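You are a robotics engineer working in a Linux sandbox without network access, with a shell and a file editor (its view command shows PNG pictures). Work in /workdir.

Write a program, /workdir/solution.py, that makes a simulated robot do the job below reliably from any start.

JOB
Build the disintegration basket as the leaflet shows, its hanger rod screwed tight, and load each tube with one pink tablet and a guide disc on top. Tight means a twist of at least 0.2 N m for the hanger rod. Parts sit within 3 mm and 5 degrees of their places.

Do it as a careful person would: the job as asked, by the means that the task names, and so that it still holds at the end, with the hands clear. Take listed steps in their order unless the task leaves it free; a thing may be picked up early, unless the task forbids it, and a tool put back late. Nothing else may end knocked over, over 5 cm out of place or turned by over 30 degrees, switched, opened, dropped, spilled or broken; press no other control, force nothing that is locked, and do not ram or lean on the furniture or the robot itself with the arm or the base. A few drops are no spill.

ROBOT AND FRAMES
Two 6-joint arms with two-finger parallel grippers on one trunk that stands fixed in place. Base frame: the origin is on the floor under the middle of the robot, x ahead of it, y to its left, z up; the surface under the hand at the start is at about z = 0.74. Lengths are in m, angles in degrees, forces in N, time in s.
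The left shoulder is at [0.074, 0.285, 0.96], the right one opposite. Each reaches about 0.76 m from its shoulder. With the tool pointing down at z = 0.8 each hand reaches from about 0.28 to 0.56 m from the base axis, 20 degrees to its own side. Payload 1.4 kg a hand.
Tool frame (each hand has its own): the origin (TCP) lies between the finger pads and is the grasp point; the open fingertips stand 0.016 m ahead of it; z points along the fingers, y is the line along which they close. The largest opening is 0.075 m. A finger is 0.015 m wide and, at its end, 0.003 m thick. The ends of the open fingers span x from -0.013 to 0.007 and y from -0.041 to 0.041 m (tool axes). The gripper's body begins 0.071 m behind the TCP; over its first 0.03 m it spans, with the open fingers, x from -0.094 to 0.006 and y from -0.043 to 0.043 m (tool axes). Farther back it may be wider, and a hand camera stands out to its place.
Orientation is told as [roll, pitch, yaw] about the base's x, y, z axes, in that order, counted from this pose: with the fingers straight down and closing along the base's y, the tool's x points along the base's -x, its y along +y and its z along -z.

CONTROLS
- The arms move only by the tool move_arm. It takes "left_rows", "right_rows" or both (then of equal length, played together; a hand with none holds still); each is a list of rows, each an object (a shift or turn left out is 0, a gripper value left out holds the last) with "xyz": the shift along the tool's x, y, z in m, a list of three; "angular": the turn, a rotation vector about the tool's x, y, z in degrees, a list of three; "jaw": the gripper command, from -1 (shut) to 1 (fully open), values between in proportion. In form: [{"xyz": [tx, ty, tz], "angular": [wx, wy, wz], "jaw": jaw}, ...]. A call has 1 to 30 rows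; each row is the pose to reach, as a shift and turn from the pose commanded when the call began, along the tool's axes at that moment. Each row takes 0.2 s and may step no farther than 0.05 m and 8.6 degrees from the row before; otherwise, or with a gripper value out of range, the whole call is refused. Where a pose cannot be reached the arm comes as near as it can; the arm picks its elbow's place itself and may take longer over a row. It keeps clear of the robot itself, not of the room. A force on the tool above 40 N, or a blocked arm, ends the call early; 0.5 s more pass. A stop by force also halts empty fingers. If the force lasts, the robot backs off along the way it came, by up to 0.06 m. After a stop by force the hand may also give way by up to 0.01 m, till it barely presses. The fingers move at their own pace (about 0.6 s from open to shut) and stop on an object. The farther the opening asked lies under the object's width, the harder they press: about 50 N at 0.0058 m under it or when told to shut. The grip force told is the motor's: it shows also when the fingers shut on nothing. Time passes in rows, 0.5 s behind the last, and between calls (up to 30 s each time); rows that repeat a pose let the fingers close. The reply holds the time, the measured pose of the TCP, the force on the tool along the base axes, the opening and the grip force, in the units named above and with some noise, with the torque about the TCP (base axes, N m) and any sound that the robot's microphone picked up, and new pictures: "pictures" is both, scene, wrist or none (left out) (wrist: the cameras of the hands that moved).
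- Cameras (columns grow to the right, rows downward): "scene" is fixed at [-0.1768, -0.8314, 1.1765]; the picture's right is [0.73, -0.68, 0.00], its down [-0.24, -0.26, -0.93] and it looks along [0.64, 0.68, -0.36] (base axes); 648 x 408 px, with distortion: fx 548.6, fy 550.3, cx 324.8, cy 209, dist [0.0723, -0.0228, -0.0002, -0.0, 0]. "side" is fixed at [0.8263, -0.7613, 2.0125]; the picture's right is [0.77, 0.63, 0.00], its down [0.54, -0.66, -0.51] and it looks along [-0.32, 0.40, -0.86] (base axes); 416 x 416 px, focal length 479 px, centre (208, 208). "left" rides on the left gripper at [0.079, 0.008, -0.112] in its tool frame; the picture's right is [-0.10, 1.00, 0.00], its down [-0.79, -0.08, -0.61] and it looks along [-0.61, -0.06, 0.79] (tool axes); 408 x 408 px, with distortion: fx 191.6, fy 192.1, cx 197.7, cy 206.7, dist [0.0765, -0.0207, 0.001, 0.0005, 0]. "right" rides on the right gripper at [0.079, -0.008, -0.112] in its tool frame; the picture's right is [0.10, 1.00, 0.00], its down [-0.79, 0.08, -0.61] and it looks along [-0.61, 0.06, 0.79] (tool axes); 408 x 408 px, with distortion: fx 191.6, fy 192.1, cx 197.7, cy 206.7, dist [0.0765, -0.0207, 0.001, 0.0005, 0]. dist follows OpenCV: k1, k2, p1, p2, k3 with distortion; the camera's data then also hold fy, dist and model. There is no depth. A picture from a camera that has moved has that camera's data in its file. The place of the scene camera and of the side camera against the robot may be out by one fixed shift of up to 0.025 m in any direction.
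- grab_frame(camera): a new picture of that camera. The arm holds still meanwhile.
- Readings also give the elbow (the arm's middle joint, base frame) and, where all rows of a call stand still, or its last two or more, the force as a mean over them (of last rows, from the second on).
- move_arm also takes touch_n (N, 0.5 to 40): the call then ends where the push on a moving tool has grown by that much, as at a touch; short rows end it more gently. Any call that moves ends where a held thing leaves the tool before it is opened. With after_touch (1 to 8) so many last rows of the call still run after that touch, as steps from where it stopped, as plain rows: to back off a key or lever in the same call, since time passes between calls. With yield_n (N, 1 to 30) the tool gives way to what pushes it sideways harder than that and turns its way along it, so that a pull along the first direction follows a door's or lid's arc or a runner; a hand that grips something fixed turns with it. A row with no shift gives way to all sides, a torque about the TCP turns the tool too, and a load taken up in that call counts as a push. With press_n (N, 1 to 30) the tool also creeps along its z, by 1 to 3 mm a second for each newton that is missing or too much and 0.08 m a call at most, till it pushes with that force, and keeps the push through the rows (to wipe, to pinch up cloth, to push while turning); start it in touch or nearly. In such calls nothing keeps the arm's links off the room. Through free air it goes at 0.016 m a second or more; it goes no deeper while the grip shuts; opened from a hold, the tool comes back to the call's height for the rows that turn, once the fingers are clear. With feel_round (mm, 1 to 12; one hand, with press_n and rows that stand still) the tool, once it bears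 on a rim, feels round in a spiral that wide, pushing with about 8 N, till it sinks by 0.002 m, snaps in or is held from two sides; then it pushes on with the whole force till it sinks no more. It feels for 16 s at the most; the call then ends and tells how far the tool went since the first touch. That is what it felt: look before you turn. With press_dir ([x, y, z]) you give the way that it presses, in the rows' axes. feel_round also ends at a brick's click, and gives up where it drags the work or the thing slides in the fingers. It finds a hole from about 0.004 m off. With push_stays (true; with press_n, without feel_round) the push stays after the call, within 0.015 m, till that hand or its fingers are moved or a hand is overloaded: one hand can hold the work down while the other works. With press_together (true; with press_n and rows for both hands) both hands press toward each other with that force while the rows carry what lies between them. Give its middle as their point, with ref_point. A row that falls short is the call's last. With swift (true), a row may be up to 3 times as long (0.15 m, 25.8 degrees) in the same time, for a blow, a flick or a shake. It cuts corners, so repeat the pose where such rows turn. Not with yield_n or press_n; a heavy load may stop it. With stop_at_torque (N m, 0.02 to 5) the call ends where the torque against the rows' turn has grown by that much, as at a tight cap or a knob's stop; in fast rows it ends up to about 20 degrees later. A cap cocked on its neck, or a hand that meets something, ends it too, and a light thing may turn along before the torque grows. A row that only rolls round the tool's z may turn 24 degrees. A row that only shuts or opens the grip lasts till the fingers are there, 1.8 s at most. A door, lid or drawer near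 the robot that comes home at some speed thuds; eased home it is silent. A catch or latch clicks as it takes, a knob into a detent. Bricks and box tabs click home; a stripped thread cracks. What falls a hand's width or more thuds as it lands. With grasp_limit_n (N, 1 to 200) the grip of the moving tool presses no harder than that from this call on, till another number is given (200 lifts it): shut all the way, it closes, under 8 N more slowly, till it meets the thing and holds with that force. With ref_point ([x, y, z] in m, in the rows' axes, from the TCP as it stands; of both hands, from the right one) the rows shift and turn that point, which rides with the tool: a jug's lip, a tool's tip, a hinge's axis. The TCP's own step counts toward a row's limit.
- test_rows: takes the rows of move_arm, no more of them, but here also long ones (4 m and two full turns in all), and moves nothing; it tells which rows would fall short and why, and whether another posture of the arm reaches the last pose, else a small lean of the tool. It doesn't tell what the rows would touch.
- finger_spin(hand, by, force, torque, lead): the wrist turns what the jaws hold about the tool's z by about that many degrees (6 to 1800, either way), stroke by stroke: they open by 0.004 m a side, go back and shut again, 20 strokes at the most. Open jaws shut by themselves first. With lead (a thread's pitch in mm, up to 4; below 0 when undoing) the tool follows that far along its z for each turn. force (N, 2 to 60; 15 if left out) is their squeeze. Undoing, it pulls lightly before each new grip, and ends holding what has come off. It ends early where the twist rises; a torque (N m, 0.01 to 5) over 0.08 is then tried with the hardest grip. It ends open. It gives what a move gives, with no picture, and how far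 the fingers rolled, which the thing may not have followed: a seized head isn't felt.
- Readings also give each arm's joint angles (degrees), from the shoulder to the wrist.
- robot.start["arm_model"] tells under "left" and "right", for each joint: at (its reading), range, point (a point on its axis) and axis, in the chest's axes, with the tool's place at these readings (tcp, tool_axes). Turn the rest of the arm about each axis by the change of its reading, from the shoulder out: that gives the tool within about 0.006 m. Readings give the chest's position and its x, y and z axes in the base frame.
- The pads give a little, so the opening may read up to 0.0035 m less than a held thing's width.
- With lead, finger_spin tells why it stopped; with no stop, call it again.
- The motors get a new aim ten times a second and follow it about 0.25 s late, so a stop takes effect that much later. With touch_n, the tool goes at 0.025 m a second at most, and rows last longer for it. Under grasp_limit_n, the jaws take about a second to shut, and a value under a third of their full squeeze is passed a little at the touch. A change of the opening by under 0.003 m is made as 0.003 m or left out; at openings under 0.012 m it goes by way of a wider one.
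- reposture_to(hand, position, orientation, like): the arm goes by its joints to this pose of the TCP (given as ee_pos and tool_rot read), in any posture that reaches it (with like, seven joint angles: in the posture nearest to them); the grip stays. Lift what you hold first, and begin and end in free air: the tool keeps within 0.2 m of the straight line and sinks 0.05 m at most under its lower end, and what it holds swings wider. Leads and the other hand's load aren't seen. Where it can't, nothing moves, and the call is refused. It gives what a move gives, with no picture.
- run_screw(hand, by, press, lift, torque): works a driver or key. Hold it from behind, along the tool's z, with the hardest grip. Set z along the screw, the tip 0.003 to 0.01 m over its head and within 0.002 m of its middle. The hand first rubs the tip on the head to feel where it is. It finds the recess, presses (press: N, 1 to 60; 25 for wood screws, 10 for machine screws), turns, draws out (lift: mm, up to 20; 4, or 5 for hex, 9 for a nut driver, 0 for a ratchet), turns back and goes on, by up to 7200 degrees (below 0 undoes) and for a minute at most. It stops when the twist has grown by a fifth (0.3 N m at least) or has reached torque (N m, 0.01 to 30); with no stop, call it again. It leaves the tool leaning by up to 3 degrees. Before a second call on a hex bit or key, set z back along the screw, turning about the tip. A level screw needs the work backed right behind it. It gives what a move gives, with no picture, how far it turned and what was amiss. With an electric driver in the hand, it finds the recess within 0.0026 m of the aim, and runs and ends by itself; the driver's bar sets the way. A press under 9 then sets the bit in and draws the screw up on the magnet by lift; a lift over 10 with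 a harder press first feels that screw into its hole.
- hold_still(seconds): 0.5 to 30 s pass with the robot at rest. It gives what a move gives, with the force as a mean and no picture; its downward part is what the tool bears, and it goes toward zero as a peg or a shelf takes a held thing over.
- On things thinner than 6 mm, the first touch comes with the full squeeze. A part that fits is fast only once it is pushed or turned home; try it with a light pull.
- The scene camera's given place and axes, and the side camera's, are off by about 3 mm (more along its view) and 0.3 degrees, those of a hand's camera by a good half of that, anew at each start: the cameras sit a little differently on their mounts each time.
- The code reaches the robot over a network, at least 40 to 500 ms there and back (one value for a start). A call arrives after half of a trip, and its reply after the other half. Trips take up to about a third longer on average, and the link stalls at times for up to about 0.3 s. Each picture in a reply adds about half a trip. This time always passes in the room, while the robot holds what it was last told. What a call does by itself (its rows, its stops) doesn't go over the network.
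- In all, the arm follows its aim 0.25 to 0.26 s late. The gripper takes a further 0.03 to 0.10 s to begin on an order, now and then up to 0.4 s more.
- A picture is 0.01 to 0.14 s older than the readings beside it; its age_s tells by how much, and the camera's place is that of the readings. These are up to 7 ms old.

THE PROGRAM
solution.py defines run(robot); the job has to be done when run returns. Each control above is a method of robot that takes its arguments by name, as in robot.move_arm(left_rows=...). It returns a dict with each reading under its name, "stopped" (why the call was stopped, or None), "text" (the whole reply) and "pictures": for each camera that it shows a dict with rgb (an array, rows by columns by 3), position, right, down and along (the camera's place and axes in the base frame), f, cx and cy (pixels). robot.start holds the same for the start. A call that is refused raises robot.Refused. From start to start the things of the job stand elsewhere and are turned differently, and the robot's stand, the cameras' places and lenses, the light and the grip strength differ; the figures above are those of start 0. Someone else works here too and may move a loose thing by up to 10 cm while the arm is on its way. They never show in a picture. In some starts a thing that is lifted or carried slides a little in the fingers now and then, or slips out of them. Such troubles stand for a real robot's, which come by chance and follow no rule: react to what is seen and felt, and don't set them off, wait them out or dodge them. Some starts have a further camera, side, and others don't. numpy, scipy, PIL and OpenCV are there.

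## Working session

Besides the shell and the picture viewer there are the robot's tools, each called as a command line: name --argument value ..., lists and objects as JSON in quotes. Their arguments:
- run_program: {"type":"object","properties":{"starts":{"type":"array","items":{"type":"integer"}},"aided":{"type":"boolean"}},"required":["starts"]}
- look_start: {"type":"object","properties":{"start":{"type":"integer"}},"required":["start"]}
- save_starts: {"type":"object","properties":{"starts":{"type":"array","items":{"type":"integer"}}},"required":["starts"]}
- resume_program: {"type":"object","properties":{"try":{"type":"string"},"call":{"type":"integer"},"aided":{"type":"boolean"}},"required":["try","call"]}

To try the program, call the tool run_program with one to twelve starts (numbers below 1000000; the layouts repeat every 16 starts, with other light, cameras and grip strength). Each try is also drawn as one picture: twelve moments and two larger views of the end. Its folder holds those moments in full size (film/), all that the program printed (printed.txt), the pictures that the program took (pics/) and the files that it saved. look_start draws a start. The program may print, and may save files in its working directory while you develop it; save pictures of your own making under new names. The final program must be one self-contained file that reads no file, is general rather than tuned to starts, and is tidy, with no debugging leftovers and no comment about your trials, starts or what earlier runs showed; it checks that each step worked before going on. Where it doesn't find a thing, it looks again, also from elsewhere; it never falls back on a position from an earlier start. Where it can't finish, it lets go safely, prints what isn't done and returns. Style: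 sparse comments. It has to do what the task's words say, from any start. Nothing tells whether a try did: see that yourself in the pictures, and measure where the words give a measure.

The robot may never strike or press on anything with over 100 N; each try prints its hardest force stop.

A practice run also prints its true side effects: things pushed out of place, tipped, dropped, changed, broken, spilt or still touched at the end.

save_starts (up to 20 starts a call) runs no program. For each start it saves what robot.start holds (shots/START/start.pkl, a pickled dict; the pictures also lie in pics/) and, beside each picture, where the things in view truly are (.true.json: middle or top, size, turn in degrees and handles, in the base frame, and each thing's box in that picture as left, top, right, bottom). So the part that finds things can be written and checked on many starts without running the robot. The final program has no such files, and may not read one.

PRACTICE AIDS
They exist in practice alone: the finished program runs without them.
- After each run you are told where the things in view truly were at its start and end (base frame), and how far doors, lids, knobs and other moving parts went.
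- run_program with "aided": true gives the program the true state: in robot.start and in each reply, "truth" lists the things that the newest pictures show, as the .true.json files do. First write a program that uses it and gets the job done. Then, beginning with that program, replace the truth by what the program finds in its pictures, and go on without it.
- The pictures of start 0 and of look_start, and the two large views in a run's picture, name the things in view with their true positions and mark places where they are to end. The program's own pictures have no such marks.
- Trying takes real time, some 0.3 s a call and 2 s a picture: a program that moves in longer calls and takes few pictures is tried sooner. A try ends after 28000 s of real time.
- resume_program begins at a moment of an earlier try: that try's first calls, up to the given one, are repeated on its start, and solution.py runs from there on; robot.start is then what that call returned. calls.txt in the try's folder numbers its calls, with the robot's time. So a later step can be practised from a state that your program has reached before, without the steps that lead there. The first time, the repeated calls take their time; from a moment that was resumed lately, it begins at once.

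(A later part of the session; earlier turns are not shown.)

```bash
cd /workdir; cat src/p8_hand.py src/p3_arm.py
```

```text
# ---------------------------------------------------------------- taking and setting down

GAPE, RAKE_GAP = 10 * MM, 10 * MM
PECKS = [radius * MM * np.array([np.cos(2.4 * k), np.sin(2.4 * k), 0]) for k, radius in enumerate([0, 0, *np.linspace(1, 3, 14)])]


def turned_like(pose, model):
    """The pose, spun about its own z to lie as near as it can to the model."""
    return pose @ rot(Z, bearing((inv(pose) @ model)[:3, 0]))


class Hands(Workplace):
    def is_hidden(self, thing, place, view):
        return thing.kind in (TABLET, DISC) and sight_room(self.solids(thing), place, view.eye - place) < 0.3 * thing.kind.width

    def sight(self, thing, view):
        """Measures a resting thing anew. The size of a small thing tells its distance badly, so it is taken
        to lie on its line of sight, as near as can be to where it was. One that is missed a second time in a place where
        it has been found again only shows badly from here."""
        kind = thing.kind
        if self.is_hidden(thing, thing.place, view):
            print('  sight hidden')  #D
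            return
        spin = 4 if kind is LID or not is_upright(thing.pose) else 0.01
        fit = Fit([view], kind.shape, thing.pose, slack_about(inv(thing.pose) @ at(thing.place), slack(3, 1.5, 0.3, spin)), (6, 4, 3, 2, 1.5))
        ray, moved = unit(fit.place - view.eye), fit.place - thing.place
        across = max(1.3 * MM, norm(np.cross(ray, moved)))
        weights = ray / np.array([across, across, 1.2 * MM]) ** 2
        back = (weights @ moved) / (weights @ ray) * (kind is not LID)
        print('  sight', kind.name, round(fit.quality, 2), fit.count, (moved - back * ray) * 1e3, round(back * 1e3, 1))  #D
        if fit.quality > (0.2 if kind is ROD else 0.3):
            thing.pose = at(-back * ray) @ fit.pose
        elif not self.failures_of('unseen', thing.place):
            self.failures.append(('unseen', thing.place))
            self.loose.remove(thing)
            raise Setback(f'the {kind.name} is not where it was')

    def pick(self, thing, leg):
        arm, kind = leg.arm, thing.kind
        deeper = (kind is DISC) * min(max(self.failures_of(kind, thing.place) - 1, 0), 2) * MM
        grasp = inv(thing.pose) @ shift(z=-deeper) @ leg.pick
        self.robot.tag = 'hover'  #D
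        self.sight(thing, self.go(arm, arm.solve(shift(z=kind.lift) @ leg.pick), kind.width + GAPE, look=True))
        arm.descend(thing.pose @ grasp, (0.024, 0.014, 0.007))
        self.robot.tag = 'at'  #D
        self.sight(thing, arm.look())
        tool = thing.pose @ grasp
        arm.settle(shift(z=0.007) @ tool, MM, 3)
        arm.descend(tool, (0.004, 0.002))
        if kind is TABLET:
            arm.sink(tool, np.arange(0, 7, 2) * MM, 3.5 * MM)
        else:
            arm.creep(tool)
        if kind is DISC:
            arm.settle(tool, 1.2 * MM, 12, 0.7 * MM)
            arm.relax(tool)
        print('  tips', (carry(arm.tool, FINGER)[:, 2].min() - thing.place[2] - kind.bottom) * 1e3, arm.miss(tool)[:3] * 1e3)  #D
        arm.look()  #D
        arm.jaws(kind.shut, 6, grasp_limit_n=kind.squeeze)
        print('  width', arm.opening, arm.reply[arm.side + '_finger_force'])  #D
        hold = inv(arm.tool) @ thing.pose
        if not self.grips(arm, kind):
            arm.jaws(kind.width + GAPE)
            arm.rise(kind.lift)
            raise Setback(f'the {kind.name} was missed')
        self.loose.remove(thing)
        arm.held, arm.hold = thing, shift(y=-hold[1, 3]) @ hold
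        arm.descend(tool, [h for h in (0.008, 0.016, 0.028, 0.04) if kind is ROD])
        arm.rise(kind.lift - (arm.tool - tool)[2, 3])

    def awkwardness(self, kind, pose, solids):
        """The cost of the best grip on a thing."""
        goal = Goal(kind, pose, solids, kind.lift, GAPE)
        return min((goal.table(arm)[0] + kind.grip_costs).min() for arm in self.arms)

    def plan_drag(self, thing, solids):
        """The arm, the pose of its shut fingers and the move that best bring a thing to where it can be gripped.
        A flat thing is drawn by its top, a lying tube is raked from behind."""
        kind, random = thing.kind, np.random.default_rng(len(self.failures))
        if is_upright(thing.pose):
            ways = [(way, [0, 0, kind.top]) for way in circle((0, 0, 0), 1, 16, 0)[0] if kind not in (TUBE, ROD)]
        else:
            along = unit(thing.pose[:3, 2] * [1, 1, 0])
            ways = [(way, [0, 0, 4 * MM] - (behind + RAKE_GAP + 3 * MM) * way) for line, behind in ((along, TUBE_LEN / 2), (np.cross(along, [0, 0, 1]), TUBE_R))
                    for way in (line, -line)]
        yaw, lean, roll = random.uniform([-np.pi, 0, -np.pi], [np.pi, 60 * DEG, np.pi], (12000, 3)).T
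        turns = facing(yaw, lean) @ rot(Z, roll)
        tips = carry(turns, hand_balls(0)[hand_balls(0)[:, 2] > 14 * MM, :3])
        turns = at(-tips[np.arange(len(tips)), tips[..., 2].argmin(1)]) @ turns
        options = []
        for (way, touch), arm in itertools.product(ways, self.arms):
            tools = at(thing.place + touch) @ turns
            tools = tools[arm.reaches(tools)][:500]
            costs = np.zeros(len(tools))
            for length in np.arange(0, 0.091, 0.015):
                pose, raised = at(length * way) @ thing.pose, at(length * way + [0, 0, 1.5 * MM])
                if length and (clearance(solids + BODY, raised @ thing.pose[None], kind.balls)[0] < MM or not self.on_bench(pose[:3, 3])):
                    break
                costs = np.maximum(costs, Goal(kind, pose, solids, 0.03, -kind.width).judge(arm, raised @ tools))
                if not np.isfinite(costs).any():
                    break
                if length > 0.02:
                    options.append((costs.min() + 40 * length, arm, tools[costs.argmin()], length * way))
        best = (np.inf,)
        for cost, arm, tool, move in sorted(options, key=lambda option: option[0]):
            if cost + 3 < best[0]:
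                farther = norm((thing.place + move - arm.root[:3, 3])[:2]) - norm((thing.place - arm.root[:3, 3])[:2])
                cost += min(self.awkwardness(kind, at(move) @ thing.pose, solids), 40 + 200 * farther)
                best = min(best, (cost, arm, tool, move), key=lambda option: option[0])
        print('DRAG', kind.name, thing.place * 1e3, len(options), best[0], best[1:] and (best[1].side, best[3] * 1e3, best[1].solve(best[2]) / DEG, round(np.arccos(-best[2][2, 2]) / DEG)))  #D
        return best[1:]

    def drag(self, thing, arm, tool, move):
        before, length = thing.place, norm(move) + RAKE_GAP * (not is_upright(thing.pose))
        self.robot.tag = 'drag'  #D
        self.sight(thing, self.go(arm, arm.solve(shift(z=0.03) @ tool), 0, look=True))
        tool = at((thing.place - before) * [1, 1, 0]) @ tool
        arm.descend(tool, (0.02, 0.014, 0.01))
        arm.settle(shift(z=0.009) @ tool, MM, 3)
        arm.sink(shift(z=0.009) @ tool, np.arange(2, 14 if is_upright(thing.pose) else 10, 2) * MM, 2.5 * MM)
        print('  down', arm.miss(tool)[:3] * 1e3); arm.look()  #D
        press, high = (arm.pressing(3 * MM), arm.miss(tool)[2]) if is_upright(thing.pose) else (np.eye(4), 0)
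        arm.push(*[at(way * unit(move)) @ shift(z=high * max(1 - way / 0.015, 0)) @ press @ tool for way in np.arange(0, length + MM, 0.003)])
        print('  dragged', arm.miss(at(move) @ tool)[:3] * 1e3); arm.look()  #D
        thing.pose = at(move) @ thing.pose
        arm.rise(0.03)

    @staticmethod
    def grips(arm, kind):
        return max(kind.width - 4.5 * MM, kind.shut + 1.5 * MM) < arm.opening < kind.width + 2 * MM

    def see_load(self, arm, view):
        """Measures how the thing lies in the fingers, where it may have slid up or down, or turned."""
        kind, guess = arm.held.kind, view.tool @ arm.hold
        if not self.grips(arm, kind):
            raise Setback(f'the {kind.name} slipped out')
        if self.is_hidden(arm.held, guess[:3, 3], view):
            return
        pinch = view.tool @ shift(z=0.01)
        level = at(pinch[:3, 3]) @ rot(Z, bearing(pinch[:3, 1]) - np.pi / 2)
        room = slack_about(inv(guess) @ level, [kind.depth_slack, 0.3 * MM, 1.2 * MM, 0.7 * DEG, kind.turn_slack, 0.7 * DEG])
        if kind is DISC:
            pose, clearness = match_bores(view, guess, room)
            pose, seen = turned_like(pose, guess), clearness > 0.06
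        else:
            fit = Fit([view], kind.shape, guess, room)
            if kind is not TABLET:
                slides = [level @ shift(z=rise * MM) @ rot(Y, turn * DEG) @ inv(level) @ guess
                          for rise in range(-24, 7, 3) for turn in (-7, 0, 7)]
                slid = max((Fit([view], kind.shape, slide, room) for slide in slides), key=lambda fit: fit.count)
                slid = Fit([view], kind.shape, slid.pose, room)
                print('  slid', fit.count, slid.count, (slid.pose - guess)[:3, 3] * 1e3, untwist(inv(view.tool) @ slid.pose @ inv(arm.hold))[3:] / DEG)  #D
                fit = slid if slid.count > 1.25 * fit.count + 5 else fit
            pose, seen = fit.pose, fit.count > 12
            clearness = fit.count, fit.quality  #D
        hold = inv(view.tool) @ pose
        print('  load', np.round(clearness, 2), (pose - guess)[:3, 3] * 1e3, untwist(hold @ inv(arm.hold))[3:] / DEG)  #D
        if seen:
            arm.hold = hold

    def let_go(self, arm, gape, rise=0.035):
        thing = arm.held
        thing.pose = arm.tool @ arm.hold
        arm.jaws(thing.kind.width + gape, 4)
        arm.held = None
        arm.take_lead()
        arm.rise(rise)
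        return thing

    def bring(self, leg):
        """Carries the held thing to high over its seat. Returns its pose in the seat, spun as the grip has it."""
        arm, end = leg.arm, leg.end
        pose = min(end.pose @ end.kind.turns, key=lambda turn: norm(untwist(inv(turn) @ leg.place @ arm.hold)[3:]))
        if end.kind is not LID:
            pose = turned_like(pose, leg.place @ arm.hold)
        self.robot.tag = 'gate'  #D
        self.go(arm, arm.solve(shift(z=end.rise) @ pose @ inv(arm.hold), 0), look=True)
        return pose

    def line_up(self, leg, pose, see_seat, over, within=0.8 * MM):
        """Looks and corrects until the held thing hangs so far over its seat. Returns the tool pose that puts it home."""
        arm = leg.arm
        for _ in range(5):
            view = arm.look()
            self.robot.tag = 'low'  #D
            self.see_load(arm, view)
            tool = see_seat(view) @ pose @ inv(arm.hold)
            turned = norm(untwist(inv(leg.place) @ tool)[3:5]) > 5 * DEG
            if turned and leg.end.judge(arm, (pose @ inv(arm.hold))[None])[0] == np.inf:
                raise Setback(f'the {arm.held.kind.name} has turned in the fingers')
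            miss = arm.miss(over @ tool)
            if norm(miss[:2]) < within and abs(miss[2]) < 2.5 * MM:
                break
            if miss[2] > 6 * MM:
                arm.descend(over @ tool, [h for h in (0.05, 0.02, 0.009, 0.004, 0) if h < miss[2] - 0.002])
            arm.settle(over @ tool, 0.75 * within)
        return tool

    def enter(self, leg, see_seat, entry, depth):
        """Lowers the held thing into a seat whose mouth it meets at this height over its place. Where it lands on the rim,
        which also tells how far it is from the camera, it is tried a little to one side. Returns the tool pose that puts it home."""
        arm, pose = leg.arm, self.bring(leg)
        for aside in PECKS:
            tool = self.line_up(leg, pose, see_seat, at(aside) @ shift(z=entry + 3.5 * MM))
            mouth, home = at(aside) @ shift(z=entry) @ tool, tool @ arm.hold
            level = arm.foot(mouth)[2]
            arm.sink(mouth, np.arange(MM, depth + 4 * MM, 2 * MM), 5 * MM)
            print('  enter', aside * 1e3, arm.miss(mouth)[:3] * 1e3)  #D
            self.robot.tag = 'rim'  #D
            view = arm.look()
            self.see_load(arm, view)
            sunk = level - arm.foot(arm.tool)[2]
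            print('  sunk', round(sunk * 1e3, 1))  #D
            if sunk > 0.6 * depth:
                return home @ inv(arm.hold)
            ray = view.eye - arm.foot(arm.tool)
            arm.hold = inv(arm.tool) @ at(ray / ray[2] * (sunk - np.clip(sunk, -MM, 1.3 * MM))) @ arm.tool @ arm.hold
            arm.creep(shift(z=14 * MM) @ mouth, shift(z=3.5 * MM) @ mouth)
        raise Setback(f'the {arm.held.kind.name} does not go in')


# ---------------------------------------------------------------- moving

RUN_UP = np.array([0.8, 0, 0, 0, 0.8, 0.8]) * DEG
SWING_PLAY = 0.3 * DEG
STIFFNESS = np.array([80, 80, 80, 40, 10, 10])
LEVERS = np.array([0.5, 0.55, 0.4, 0.25, 0.2, 0.05])
MOST_LEAD = np.repeat([16 * MM, 4 * DEG], 3)


def straight(start, end, step):
    """Poses along a straight line, without its start."""
    move = untwist(inv(start) @ end)
    count = int(max(norm(move[:3]) / step, norm(move[3:]) / (170 * DEG * step))) + 1
    return start @ twist(move * np.linspace(0, 1, count + 1)[1:, None])


def eased(joints, paces):
    """Rows along a path of joint angles, none longer than the pace at its place; the arm swings if that changes fast."""
    gone = np.r_[0, np.cumsum(norm(np.diff(joints, axis=0) * LEVERS))]
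    paces = (paces + 0.4 * abs(gone[:, None] - gone)).min(1)
    time = np.r_[0, np.cumsum(2 * np.diff(gone) / (paces[1:] + paces[:-1]))]
    ticks = np.linspace(0, time[-1], int(time[-1]) + 2)[1:]
    return np.transpose([np.interp(ticks, time, angles) for angles in joints.T])


class Arm:
    """An arm whose true joint angles are its readings plus offsets that the camera finds."""

    def __init__(self, robot, side):
        self.robot, self.side = robot, side
        self.outward = 1 if side == 'left' else -1
        self.told_root = np.array(robot.start['chest position']) + [0.06, 0.3 * self.outward, 0]
        self.root, self.offset, self.mount = at(self.told_root), np.zeros(6), CAMERA_MOUNT[side]
        self.reading, self.slack = np.zeros(6), 0.
        self.take(robot.start)
        self.aim, self.lead, self.aim_in_doubt = self.reading, np.zeros(6), False
        self.hold, self.held = None, None
        self.bench_colour = np.ones(3, np.float32)

    def take(self, reply):
        self.reply = reply
        roll, pitch, yaw = np.array(reply[self.side + '_tool_rot']) * DEG
        read = at(reply[self.side + '_ee_pos'] - self.told_root) @ rot(Z, yaw) @ rot(Y, pitch) @ rot(X, roll) @ DOWN
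        before, self.reading = self.reading, inverse(read)
        if np.isnan(self.reading).any():
            self.reading[1:4] = np.array(reply[self.side + '_joint angles'])[[1, 3, 4]] * DEG
        self.slack = np.clip(self.slack + self.reading[0] - before[0], 0, SWING_PLAY)
        self.opening = reply[self.side + '_width']

    def to_true(self, reading):
        return reading + self.offset + sag(reading)

    def to_reading(self, q):
        return q - self.offset - sag(q - self.offset)

    @property
    def joints(self):
        return self.to_true(self.reading) - [self.slack, 0, 0, 0, 0, 0]

    @property
    def tool(self):
        return self.pose(self.joints)

    @property
    def lowest(self):
        """The height of the fingertips."""
        return carry(self.tool, hand_balls(self.opening)[:2 * len(FINGER), :3])[:, 2].min()

    def pose(self, q):
        return self.root @ forward(q)

    def solve(self, T, margin=3 * DEG, stretch=0.):
        """True joint angles for tool poses, NaN where out of reach."""
        q = inverse(inv(self.root) @ T, stretch)
        read = self.to_reading(q)
        fine = ((read > JOINT_LOW + margin) & (read < JOINT_HIGH - margin)).all(-1) & (read[..., 2] > ELBOW_BEND + margin)
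        return np.where(fine[..., None], q, np.nan)

    def reaches(self, T, margin=3 * DEG):
        return ~np.isnan(self.solve(T, margin)[..., 0])

    def station(self, swing, radius, height, lean):
        """The joint angles that hold the hand at this radius from the arm's root, swung inward by so many degrees."""
        foot = at(self.root[:3, 3] * [1, 1, 0]) @ rot(Z, -self.outward * swing * DEG)
        return self.solve(foot @ shift(radius, 0, height) @ facing(0, lean * DEG))

    def play(self, aims, opening=None, pace=0.04, look=False, **options):
        """Runs through joint aims, at least one row each. A stop is left in self.stopped."""
        path = [self.aim]
        for q in aims:
            fine = forward(np.linspace(path[-1], q, 13))
            steps = untwist(inv(fine[:-1]) @ fine[1:])
            length = max(12 * norm(steps[:, :3]).max(), 12 * norm(steps[:, 3:]).max() / (190 * DEG), norm((q - path[-1]) * LEVERS) / 2)
            count = int(length / pace) + 1
            path += list(np.linspace(path[-1], q, count + 1)[1:])
        jaw = {} if opening is None else {'jaw': float(np.clip(2 * opening / MAX_OPENING - 1, -1, 1))}
        for first in range(1, len(path), 20):
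            part = np.array(path[first:first + 20])
            moves = untwist(inv(forward(self.aim)) @ forward(part))
            rows = [{'xyz': m[:3].tolist(), 'angular': (m[3:] / DEG).tolist(), **jaw} for m in moves]
            if look and first + 20 >= len(path):
                options['pictures'] = 'wrist'
            self.take(self.robot.move_arm(**{self.side + '_rows': rows}, **options))
            self.stopped = self.reply['stopped'] or next((key for key in self.reply if 'out of reach' in key), None)
            self.aim = self.reading if self.stopped else part[-1]
            if self.stopped:
                self.aim_in_doubt = True
                break

    def look(self):
        pictures = self.reply.get('pictures') or {}
        if self.side not in pictures:
            pictures = self.robot.grab_frame(camera=self.side)['pictures']
        return View(self, pictures[self.side])

    def travel(self, waypoints, **options):
        """Goes through true joint angles. The joints that bear no weight end from one side, so that their play lies alike."""
        *aims, goal = self.to_reading(np.array(waypoints))
        ending = [goal + RUN_UP] * 2 + [goal + RUN_UP / 2, goal, goal]
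        self.play(aims + ending, **options)
        miss = untwist(inv(forward(goal)) @ forward(self.reading))
        if (norm(miss[:3]) > 12 * MM or norm(miss[3:]) > 2.5 * DEG) and not self.stopped:
            if self.aim_in_doubt:
                self.aim = self.reading
            self.play(ending, **options)
        self.aim_in_doubt = bool(self.stopped)
        self.slack = 0.
        self.take_lead()

    def take_lead(self):
        """Aims ahead from now on by what the hand now falls short."""
        self.lead = -self.miss(self.pose(self.to_true(self.aim)))
        self.lead[3:] *= norm(self.lead[3:]) > 0.7 * DEG

    @property
    def load(self):
        """Balls round what the hand holds, in the tool's frame."""
        return np.pad(carry(self.hold, self.held.kind.balls[:, :3]), ((0, 0), (0, 1))) if self.held else np.zeros((0, 4))

    def foot(self, tool):
        """The foot of what the hand holds, or else the TCP, for a tool pose."""
        return (tool @ self.hold @ shift(z=self.held.kind.bottom) if self.held else tool)[..., :3, 3]

    def miss(self, tool):
        """How far the foot is shifted, and the hand turned, from where this tool pose has them."""
        return np.r_[self.foot(self.tool) - self.foot(tool), untwist(self.tool @ inv(tool))[3:]]

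    def glide(self, tools, pace=0.012, **options):
        """Goes straight through near poses, aiming ahead by what friction and load held back in the last free moves."""
        feet = self.foot(tools)
        ends = [self.pose(self.to_true(self.aim)), *(at(feet) @ twist(self.lead) @ at(-feet) @ tools)]
        line = np.vstack([straight(a, b, 0.85 * pace) for a, b in zip(ends, ends[1:])])
        path = self.to_reading(self.solve(line, -2 * DEG, 15 * MM))
        if np.isnan(path).any():
            raise Setback('out of reach')
        self.play([*path, path[-1]], pace=pace, **options)
        print('   glide', self.miss(tools[-1]) / ([MM] * 3 + [DEG] * 3), 'lead', self.lead / ([MM] * 3 + [DEG] * 3), round(self.slack / DEG, 2), self.reply[self.side + '_wrist_force'], self.stopped or '')  #D

    def push(self, *tools):
        """A short move that may be in touch with something."""
        self.glide(np.array(tools))
        self.check()

    def check(self):
        if self.stopped:
            raise Setback(f'the {self.side} arm was stopped: {self.stopped}')

    def creep(self, *tools):
        """A short move through free air, which teaches how far to aim ahead."""
        self.push(*tools)
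        miss = self.miss(tools[-1])
        swing = np.cross([0, 0, 1], self.tool[:3, 3] - self.root[:3, 3])
        aside = miss[:3] @ unit(swing)
        play = (SWING_PLAY * (aside < 0) - self.slack) * (abs(aside) > 0.4 * MM)
        step = np.r_[play * swing - miss[:3], -miss[3:] * (norm(miss[3:]) > 0.7 * DEG)]
        self.lead = np.clip(self.lead + 0.75 * step, -MOST_LEAD, MOST_LEAD)

    def settle(self, tool, within=0.6 * MM, tries=8, height_within=2 * MM):
        """Comes down to a pose again and again until it is met; friction then acts as in the descent that follows."""
        for _ in range(tries):
            miss = self.miss(tool)
            if norm(miss[:2]) < within and abs(miss[2]) < height_within:
                return
            self.creep(*shift(z=np.array([11, 7, 4, 2, 0.8, 0]) * MM) @ tool)

    def relax(self, tool):
        """Takes back an aim far under the hand, which would let it slip down at the next jolt."""
        if self.lead[2] < -2.5 * MM:
            self.lead[2] = -2 * MM
            self.push(tool)

    def pressing(self, depth):
        """The shift of the aim that makes the soft joints press straight down."""
        q = self.joints
        motion = (self.foot(self.pose(q + 1e-5 * np.eye(6))) - self.foot(self.pose(q))) * 1e5
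        give = motion.T @ (motion[:, 2] / STIFFNESS)
        return at(-depth * give / give[2])

    def sink(self, tool, depths, most):
        """Goes down under a pose by steps, until it is held up by more than most; it then presses and does not slide."""
        held_up = 0.
        for step, depth in zip(np.diff(depths, prepend=0), depths):
            held_up = (held_up + min(step, 3 * MM)) * (held_up > 1.2 * MM)
            self.push(self.pressing(held_up) @ shift(z=held_up - depth) @ tool)
            held_up = self.miss(tool)[2] + depth
            if held_up > most:
                break

    def stir(self, tool, radii):
        """Circles round a pose, an eighth of a turn for each radius, and ends in the middle."""
        self.push(*[rot(Z, k * 45 * DEG) @ shift(radius) @ rot(Z, -k * 45 * DEG) @ tool for k, radius in enumerate(radii)], tool)

    def descend(self, tool, heights):
        for height in heights:
            self.creep(shift(z=height) @ tool)

    def rise(self, height):
        self.push(shift(z=height + 4 * MM) @ self.tool)

    def jaws(self, opening, rows=3, **options):
        self.play([self.aim] * rows, opening, **options)
```

```bash
cd /workdir; cat src/p2_view.py src/p4_calib.py
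```

```text
# ---------------------------------------------------------------- pictures

def sample(image, uv, mode=cv2.INTER_LINEAR):
    uv = np.asarray(uv, np.float32)
    flat = uv.reshape(-1, uv.shape[-2], 2)
    values = cv2.remap(image, flat, None, mode, borderMode=cv2.BORDER_REPLICATE)
    return values.reshape(uv.shape[:-1] + image.shape[2:])


def is_teal(rgb):
    r, g, b = np.moveaxis(cv2.blur(rgb, (3, 3)), -1, 0)
    return (r < 0.6 * g) & (g > 0.52 * b) & (g < 1.05 * b) & (b > 0.2 * np.median(b))


def is_blue(colour):
    return (colour[..., 2] > 1.45 * colour[..., 1]) & (colour[..., 2] > 0.8)


class View:
    """One picture of a hand camera. Its pose follows the arm's calibration."""

    def __init__(self, arm, picture):
        self.arm, self.opening = arm, arm.opening
        self.rgb = picture['rgb'].astype(np.float32)
        self.focal = np.array([picture['f'], picture.get('fy', picture['f'])])
        self.centre = np.array([picture['cx'], picture['cy']]) - 0.5
        self.dist = np.array(picture.get('dist', np.zeros(5)), float)
        given = at(picture['position'])
        given[:3, :3] = Rotation.from_matrix(np.transpose([picture[k] for k in ('right', 'down', 'along')])).as_matrix()
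        self.reading = inverse(at(-arm.told_root) @ given @ inv(CAMERA_MOUNT[arm.side]))
        self.reading[0] -= arm.slack
        self.update()
        self.open_sky = self.not_hidden_by_hand()

    @cached_property
    def colour(self):
        """The picture with the bench top as (1, 1, 1)."""
        some = cv2.blur(self.rgb, (3, 3))[20:260:3, ::3][self.open_sky[20:260:3, ::3] > 0] + 0.01
        relative = some / self.arm.bench_colour
        hue = np.ptp(relative, axis=1) / relative.mean(1)
        return self.rgb / np.median(some[hue <= max(0.15, np.quantile(hue, 0.2))], 0)

    @cached_property
    def grey(self):
        return self.colour.mean(2)

    @property
    def relief(self):
        """The same, for edges that may be bright on either side."""
        return self.grey

    @cached_property
    def green(self):
        """The tint of the glass: on grey it looks green, on the blue rack pale. NaN where it cannot be told."""
        colour = cv2.GaussianBlur(self.colour, (0, 0), 0.8)
        green = colour @ np.float32([-0.5, 1, -0.5])
        blue = cv2.morphologyEx(is_blue(colour).astype(np.uint8), cv2.MORPH_CLOSE, np.ones((25, 25), np.uint8))
        unclear = cv2.dilate(blue | is_teal(self.colour), np.ones((7, 7), np.uint8)) > 0
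        level = np.clip(128 + 400 * np.where(unclear, 0, green), 0, 255).astype(np.uint8)
        green = np.where(unclear, np.nan, green - (cv2.medianBlur(level, 91) - np.float32(127.5)) / 400)
        rack = cv2.erode(blue, np.ones((5, 5), np.uint8)) > 0
        if rack.any():
            pale = colour[rack, 0] / (colour[rack, 2] + 0.01)
            green[rack] = 0.3 * (pale - np.median(pale))
        return green

    @cached_property
    def pink(self):
        return self.colour @ np.float32([1, -1, 0])

    def update(self):
        self.tool = self.arm.pose(self.arm.to_true(self.reading))
        self.pose = self.tool @ self.arm.mount
        self.eye = self.pose[:3, 3]

    def image_of(self, local):
        x, y = np.moveaxis(local[..., :2] / np.maximum(local[..., 2:], 0.3 * norm(local)[..., None]), -1, 0)
        k1, k2, p1, p2 = self.dist[:4]
        r = x * x + y * y
        gain = 1 + k1 * np.minimum(r, 2.5) + k2 * np.minimum(r, 2.5) ** 2
        return np.stack([x * gain + 2 * p1 * x * y + p2 * (r + 2 * x * x),
                         y * gain + p1 * (r + 2 * y * y) + 2 * p2 * x * y], -1) * self.focal + self.centre

    def pixel(self, points):
        return self.image_of((points - self.eye) @ self.pose[:3, :3])

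    def ray(self, uv):
        K = np.array([[self.focal[0], 0, self.centre[0]], [0, self.focal[1], self.centre[1]], [0, 0, 1]])
        flat = cv2.undistortPoints(np.array(uv, float).reshape(-1, 1, 2), K, self.dist)[:, 0]
        return unit(np.c_[flat, np.ones(len(flat))] @ self.pose[:3, :3].T).reshape(np.shape(uv)[:-1] + (3,))

    def at_height(self, uv, z):
        d = self.ray(uv)
        return self.eye + d * ((z - self.eye[2]) / np.minimum(d[..., 2], -0.02))[..., None]

    def not_hidden_by_hand(self):
        mask = np.zeros(self.rgb.shape[:2], np.uint8)
        mask[2:-2, 2:-2] = 1
        finger = FINGER + [0, self.opening / 2, 0]
        body = np.transpose(grid((-0.094, 0.008), (-0.052, 0.052), (-0.058, -0.15)))
        parts = [finger[(finger[:, 2] >= low) & (finger[:, 2] <= high)] * [1, side, 1]
                 for side in (-1, 1) for low, high in ((-0.017, 1), (-1, -0.015))]
        for part in parts + [body]:
            uv = self.image_of(carry(inv(self.arm.mount), part))
            cv2.fillConvexPoly(mask, cv2.convexHull(uv.round().astype(np.int32)), 0)
        return cv2.erode(mask, np.ones((5, 5), np.uint8))

    def shows(self, points):
        return sample(self.open_sky, self.pixel(np.atleast_2d(points)), cv2.INTER_NEAREST) > 0

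    def plan(self, image, xs, ys, z):
        """The picture laid onto a level plane, and where that plane is in view."""
        uv = self.pixel(np.stack(np.broadcast_arrays(xs[:, None], ys[None, :], z), -1))
        return sample(image, uv), sample(self.open_sky, uv, cv2.INTER_NEAREST) > 0


# ---------------------------------------------------------------- fitting outlines to pictures

FAINTEST = {'grey': 0.025, 'relief': 0.035, 'green': 0.012, 'pink': 0.05}


def circle(centre, radius, count, eye):
    """Points, tangents and outward normals of a level circle, and which points face the eye."""
    a = (np.arange(count) + 0.5) * 2 * np.pi / count
    out = np.c_[np.cos(a), np.sin(a), 0 * a]
    points = np.asarray(centre) + radius * out
    return points, np.cross([0, 0, 1.], out), out, ((eye - points) * out).sum(1) > 0


def outline(*pieces):
    """Joins pieces (points, tangents, directions to the darker side, which of them to keep)."""
    return [np.concatenate([piece[k][piece[3]] for piece in pieces]) for k in range(3)]


def behind_post(points, eye, centre, radius, low, high):
    """Which points an upright cylinder hides from the eye."""
    heights = np.linspace(low, high, 8)[:, None]
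    t = np.clip((heights - points[:, 2]) / (eye[2] - points[:, 2]), 0, 1)[..., None]
    crossing = points + t * (eye - points)
    return ((norm(crossing[..., :2] - centre[:2]) < radius) & (t[..., 0] > 0)).any(0)


def find_edges(view, channel, T, points, tangents, darker, reach):
    """Searches across each point of an outline for a step in a channel, or a bright line if it has no dark side."""
    image = getattr(view, channel)
    uv, along, across = (view.pixel(carry(T, points + 1e-4 * d)) for d in (0, tangents, darker))
    along = unit(along - uv + 1e-12)
    normal = along[:, ::-1] * [-1, 1]
    normal *= np.where(((across - uv) * normal).sum(1) < 0, -1, 1)[:, None]
    steps = np.arange(-reach - 2, reach + 2.01, 0.5)
    line = uv[:, None] + normal[:, None] * steps[:, None]
    profile = sum(sample(image, line + k * along[:, None], cv2.INTER_CUBIC) for k in (-0.8, 0, 0.8)) / 3
    known = ~np.isnan(profile[:, len(steps) // 2])
    ridge = profile[:, 4:-4] - (profile[:, :-8] + profile[:, 8:]) / 2
    response = np.where(norm(darker)[:, None] > 0, profile[:, 3:-5] - profile[:, 5:-3], ridge / 2)
    response = np.nan_to_num(abs(response) if channel == 'relief' else response)
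    before, here, after = response[:, :-2], response[:, 1:-1], response[:, 2:]
    steps = steps[5:-5]
    peaks = np.where((here >= before) & (here > after), here, 0)
    best = np.arange(len(uv)), (peaks * np.exp(-0.5 * (steps / reach) ** 2)).argmax(1)
    offset = steps[best[1]] + (before - after)[best] / (4 * np.minimum((before - 2 * here + after)[best], -1e-6))
    seen = known & (sample(view.open_sky, uv, cv2.INTER_NEAREST) > 0)
    found = seen & (peaks[best] > FAINTEST[channel])
    return SimpleNamespace(view=view, points=points[found], uv=(uv + normal * offset[:, None])[found], normal=normal[found],
                           is_step=(norm(darker[found]) > 0) & (channel != 'relief'), sought=seen.sum())


class Fit:
    """The pose of an outline that best matches some pictures, held near a guess by slack (in its own axes)."""

    GLOW = 0.3  # pixels by which bright faces may look larger than they are

    def __init__(self, views, shape, guess, slack, reaches=(4, 3, 2, 1.5)):
        slack = np.diag(slack) if np.ndim(slack) == 1 else slack
        x = np.zeros(7)
        probes = np.vstack([np.zeros(6), np.eye(6) * 1e-5])
        for reach in reaches:
            T = guess @ twist(slack @ x[:6])
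            edges = [find_edges(view, channel, T, *lines, reach) for view in views
                     for channel, lines in shape(carry(inv(T), view.eye[None])[0]).items()]
            glow = self.GLOW * np.concatenate([e.is_step for e in edges])
            for _ in range(3):
                T = guess @ twist(slack @ x[:6] + probes)
                errors = np.hstack([((e.view.pixel(carry(T, e.points)) - e.uv) * e.normal).sum(-1) for e in edges])
                miss = errors[0] + glow * x[6]
                slope = np.vstack([slack.T @ (errors[1:] - errors[0]) * 1e5, glow])
                weighted = slope / (1 + (miss / (0.25 * reach)) ** 2) / 0.6 ** 2
                information = weighted @ slope.T + np.eye(7)
                x -= np.linalg.solve(information, weighted @ miss + x)
        self.pose = guess @ twist(slack @ x[:6])
        self.place = self.pose[:3, 3]
        self.spread = slack @ inv(information)[:6, :6] @ slack.T
        self.edges, self.miss = edges, miss  #D
        self.count = int((abs(miss) < 0.7).sum())
        self.quality = self.count / max(sum(e.sought for e in edges), 1)


def slack(across, up, tilt, spin):
    return [across * MM, across * MM, up * MM, tilt * DEG, tilt * DEG, spin * DEG]


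def slack_about(frame, amounts):
    """Slack along and about the axes of a frame that is given in the fitted thing's own."""
    return untwist(frame @ twist(np.diag(amounts) * 1e-3) @ inv(frame)).T * 1e3


def hole_rims(eye, near_radius, far_radius, far_drop, holes=HOLES):
    for centre in holes:
        points, tangents, out, near = circle(centre, near_radius, 24, eye)
        points[~near] = centre + far_radius * out[~near] - [0, 0, far_drop]
        yield points, tangents, -out, np.ones(24, bool)


def base_shape(eye, open_holes=HOLES):
    """The lower plate on its stand, about the middle of the plate's top."""
    points, tangents, out, near = circle((0, 0, 0), PLATE_R, 72, eye)
    points[near, 2] = -6.4 * MM
    pieces = [(points, tangents, out, np.ones(72, bool)), *hole_rims(eye, 13.95 * MM, 13.4 * MM, 1 * MM, open_holes)]
    for x, y in itertools.product((-63 * MM, 63 * MM), repeat=2):
        pieces.append(circle((x, y, -14.7 * MM), 4 * MM, 10, eye)[:3] + (np.ones(10, bool),))
    return {'grey': outline(*pieces)}


def lid_shape(eye):
    """The top plate, about the middle of its flat top."""
    pieces = [circle((0, 0, 0), PLATE_R, 72, eye)[:3] + (np.ones(72, bool),)]
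    pieces += hole_rims(eye, 11.7 * MM, 10.7 * MM, 1.5 * MM)
    seen = [~behind_post(piece[0], eye, np.zeros(3), HUB_R + MM, 0, HUB_HEIGHT) for piece in pieces]
    return {'grey': outline(*[piece[:3] + (keep,) for piece, keep in zip(pieces, seen)])}


def cylinder_pieces(eye, radius, low, high, count):
    """The silhouette of a cylinder along z."""
    for z, end_in_view in ((low, eye[2] < low), (high, eye[2] > high)):
        points, tangents, out, near = circle((0, 0, z), radius, count, eye)
        yield points, tangents, unit(out + [0, 0, 1 if z == high else -1]), near != end_in_view
    zs = np.linspace(low, high, int(count * (high - low) / (2 * np.pi * radius)) + 3)[1:-1]
    for side in (-1, 1):
        angle = bearing(eye) + side * np.arccos(min(radius / norm(eye[:2]), 1))
        out = np.tile([np.cos(angle), np.sin(angle), 0], (len(zs), 1))
        yield radius * out + np.outer(zs, [0, 0, 1]), 0 * out + [0, 0, 1], out, np.full(len(zs), norm(eye[:2]) > 1.3 * radius)


def box_shape(size):
    """The silhouette of a dark box."""
    def shape(eye):
        half, pieces = np.array(size) / 2, []
        for axis, a, b in itertools.product(range(3), (-1, 1), (-1, 1)):
            i, j = (axis + 1) % 3, (axis + 2) % 3
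            points = np.zeros((min(int(size[axis] / 0.005), 16), 3))
            points[:, axis] = np.linspace(-0.88, 0.88, len(points)) * half[axis]
            points[:, i], points[:, j] = a * half[i], b * half[j]
            inward = 0 * points - a * np.eye(3)[i] - b * np.eye(3)[j]
            on_outline = (a * eye[i] > half[i]) != (b * eye[j] > half[j])
            pieces.append((points, 0 * points + np.eye(3)[axis], inward, np.full(len(points), on_outline)))
        return {'grey': outline(*pieces)}
    return shape


def rim_shape(eye, heights=(TUBE_LEN / 2,)):
    """The bright cut end of a tube."""
    rings = [circle((0, 0, z), 12 * MM, 24, eye) for z in heights]
    return {'grey': outline(*[(points, tangents, 0 * out, np.ones(24, bool)) for points, tangents, out, _ in rings])}


def tube_shape(eye):
    return {'green': outline(*cylinder_pieces(eye, TUBE_R, -TUBE_LEN / 2, TUBE_LEN / 2, 16)),
            **rim_shape(eye, (-TUBE_LEN / 2, TUBE_LEN / 2))}


def tablet_shape(eye):
    return {'pink': outline(*cylinder_pieces(eye, TABLET_R, -TABLET_THICK / 2, TABLET_THICK / 2, 20))}


def rod_shape(eye):
    shaft = list(cylinder_pieces(eye, ROD_R, -ROD_LEN, -KNOB_R * eye[2] / norm(eye[:2]) - 2 * MM, 24))
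    return {'relief': outline(*cylinder_pieces(eye, KNOB_R, 0, KNOB_HEIGHT, 28), shaft[0], *shaft[2:])}


def disc_shape(eye):
    return {'grey': outline(circle((0, 0, DISC_THICK / 2 - CHAMFER), DISC_R, 28, eye)[:3] + (np.ones(28, bool),))}


def fingertip_shape(eye):
    """The silhouette of the shut fingers, about their end."""
    side, back = grid((-1, 1), np.arange(3, 22, 2) * MM)
    flanks = np.c_[0 * side, side * (1.76 * MM + 0.177 * back), -back], np.c_[0 * side, -0.177 * side, side ** 2], np.outer(side, [0, -1, 0])
    end = np.outer([-0.6, 0, 0.6], [0, MM, 0]), np.tile([0, 1, 0], (3, 1)), np.tile([0, 0, -1], (3, 1))
    return {'grey': [np.vstack(pair) for pair in zip(flanks, end)]}


def match_bores(view, guess, slack):
    """The pose of a disc, from the five dark bores in its top, and how clearly they show."""
    lines = np.ones((1, 7)), np.ones((5, 1)), np.eye(5), np.eye(5)[::-1]
    light = np.minimum.reduce([cv2.morphologyEx(view.grey, cv2.MORPH_CLOSE, np.uint8(line)) for line in lines])
    spots = cv2.GaussianBlur(1 - view.grey / (light + 0.01), (0, 0), 0.6)
    random = np.random.default_rng(0)
    x, spins = random.normal(size=(30000, 6)), random.uniform(0, np.pi / 2, 30000)
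    for spread in (0.25, 0.15, 0.08, 0.04, 0.02, 0):
        poses = guess @ twist(x @ slack.T) @ rot(Z, spins)
        darkness = np.maximum(sample(spots, view.pixel(carry(poses, BORES)), cv2.INTER_CUBIC), 0)
        best = np.argsort(0.001 * norm(x) ** 2 - np.sqrt(darkness).mean(1))[:300]
        pose, clearness = poses[best[0]], np.sort(darkness[best[0]])[1]
        x = np.repeat(x[best], 15, 0) + spread * random.normal(size=(4500, 6))
        spins = np.repeat(spins[best], 15) + 0.4 * spread * random.normal(size=4500)
    return pose, clearness


# ---------------------------------------------------------------- the stand and the arms' calibration

def match_plate(image, cell, hole_radius, scale=1.):
    """Best match of a white plate with six holes in a plan view: score, row, column and turn."""
    half = int(0.058 * scale / cell)
    x, y = np.mgrid[-half:half + 1, -half:half + 1] * cell / scale
    best = (-1, 0, 0, 0)
    for turn in np.arange(-30, 30, 6) * DEG:
        template = np.hypot(x, y) < PLATE_R
        for hole in carry(rot(Z, turn), HOLES):
            template &= np.hypot(x - hole[0], y - hole[1]) > hole_radius
        scores = cv2.matchTemplate(image, template.astype(np.float32), cv2.TM_CCOEFF_NORMED)
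        _, score, _, (column, row) = cv2.minMaxLoc(scores)
        best = max(best, (score, row + half, column + half, turn))
    return best


def spot_base(view):
    """Finds the lower plate on its teal stand in a picture whose pose may be several degrees out."""
    teal = is_teal(view.rgb) & (view.open_sky > 0)
    count, _, stats, centres = cv2.connectedComponentsWithStats(teal.astype(np.uint8))
    if count < 2 or stats[1:, 4].max() < 200:
        return None
    middle = view.at_height(centres[1 + stats[1:, 4].argmax()], PLATE_Z - 0.01)
    steps = np.arange(-0.12, 0.12, 0.002)
    image = view.plan(view.rgb[..., 0], middle[0] + steps, middle[1] + steps, PLATE_Z)[0]
    (score, row, column, turn), scale = max((match_plate(image, 0.002, 13.5 * MM, s), s) for s in (0.84, 0.92, 1, 1.09, 1.19))
    if score < 0.55:
        return None
    place = view.eye + ([middle[0] + steps[row], middle[1] + steps[column], PLATE_Z] - view.eye) / scale
    rough = Fit([view], base_shape, at(place) @ rot(Z, turn), slack(20, 20, 5, 5), (4, 3, 2))
    fits = [Fit([view], base_shape, rough.pose @ rot(Z, k * 60 * DEG), slack(20, 20, 8, 8), (2, 1.5)) for k in (-1, 0, 1)]
    best = max(fits, key=lambda fit: fit.count)
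    return best if best.quality > 0.6 and best.count > 110 else None


def spot_fingertip(views):
    """Where the end of the shut fingers lies, as seen from the camera that took these pictures."""
    guess = inv(CAMERA_MOUNT[views[0].arm.side]) @ at(FINGERTIP)
    views = [copy.copy(view) for view in views]
    for view in views:
        view.pose, view.eye, view.open_sky = np.eye(4), np.zeros(3), np.ones_like(view.open_sky)
    fits = [Fit(views, fingertip_shape, guess @ shift(0, y * MM, z * MM), [0, 2 * MM, 3 * MM, 0, 0, 0])
            for y in (-2, 0, 2) for z in (-3, 0, 3)]
    return max(fits, key=lambda fit: fit.count).place


class Calibration:
    """The errors of both arms and the pose of the base, from sightings of the base and of the fingertips."""

    # per arm: pose of the root, joint offsets, pose of the camera on its mount
    PRIOR = np.r_[slack(8, 3, 0.5, 0.01), np.array([0.6, 0.5, 0.5, 2.5, 1.5, 3]) * DEG, slack(1.5, 1.5, 0.2, 0.2)]
    WOBBLE = np.diag(slack(0.3, 0.3, 0.08, 0.08)) ** 2

    def __init__(self, arms, fingertips):
        self.arms, self.sightings = arms, []
        self.toward_tips = unit(np.array(fingertips))
        self.x = None

    @staticmethod
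    def base_pose(x):
        return shift(x[0], x[1], PLATE_Z) @ rot(Z, x[2])

    @property
    def base(self):
        return self.base_pose(self.x)

    def add(self, view, fit):
        turn = bearing(fit.pose[:3, 0])
        if self.x is None:
            self.x = np.r_[fit.place[:2], wrap(turn, np.pi), np.zeros(36)]
        seen, spread = inv(view.pose) @ fit.pose, fit.spread
        if abs(wrap(turn - self.x[2])) > np.pi / 2:
            half_turn = np.array([-1, -1, 1] * 2)
            seen, spread = seen @ rot(Z, np.pi), spread * np.outer(half_turn, half_turn)
        self.sightings.append((self.arms.index(view.arm), view.reading, seen, inv(np.linalg.cholesky(spread + self.WOBBLE))))

    def errors(self, x):
        e = x[3:].reshape(2, 18) * self.PRIOR
        roots = at([arm.told_root for arm in self.arms]) @ twist(e[:, :6])
        return roots, e[:, 6:12], np.array([CAMERA_MOUNT[arm.side] for arm in self.arms]) @ twist(e[:, 12:])

    def solve(self):
        which, readings, seen, whiten = map(np.array, zip(*self.sightings))

        def misses(x):
            roots, offsets, mounts = self.errors(x)
            cameras = roots[which] @ forward(readings + sag(readings) + offsets[which]) @ mounts[which]
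            miss = np.einsum('nij,nj->ni', whiten, untwist(inv(cameras @ seen) @ self.base_pose(x)))
            tips = (unit(carry(inv(mounts), FINGERTIP[None])[:, 0]) - self.toward_tips) / (0.08 * DEG)
            return np.r_[(miss / (1 + (norm(miss)[:, None] / 5) ** 2) ** 0.3).ravel(), tips.ravel(), x[3:]]

        result = least_squares(misses, self.x, x_scale=[0.005, 0.005, 0.01] + [1] * 36, max_nfev=60)
        self.x, self.misses = result.x, result.fun[:6 * len(which)].reshape(-1, 6)
        for arm, *errors in zip(self.arms, *self.errors(self.x)):
            arm.root, arm.offset, arm.mount = errors
```

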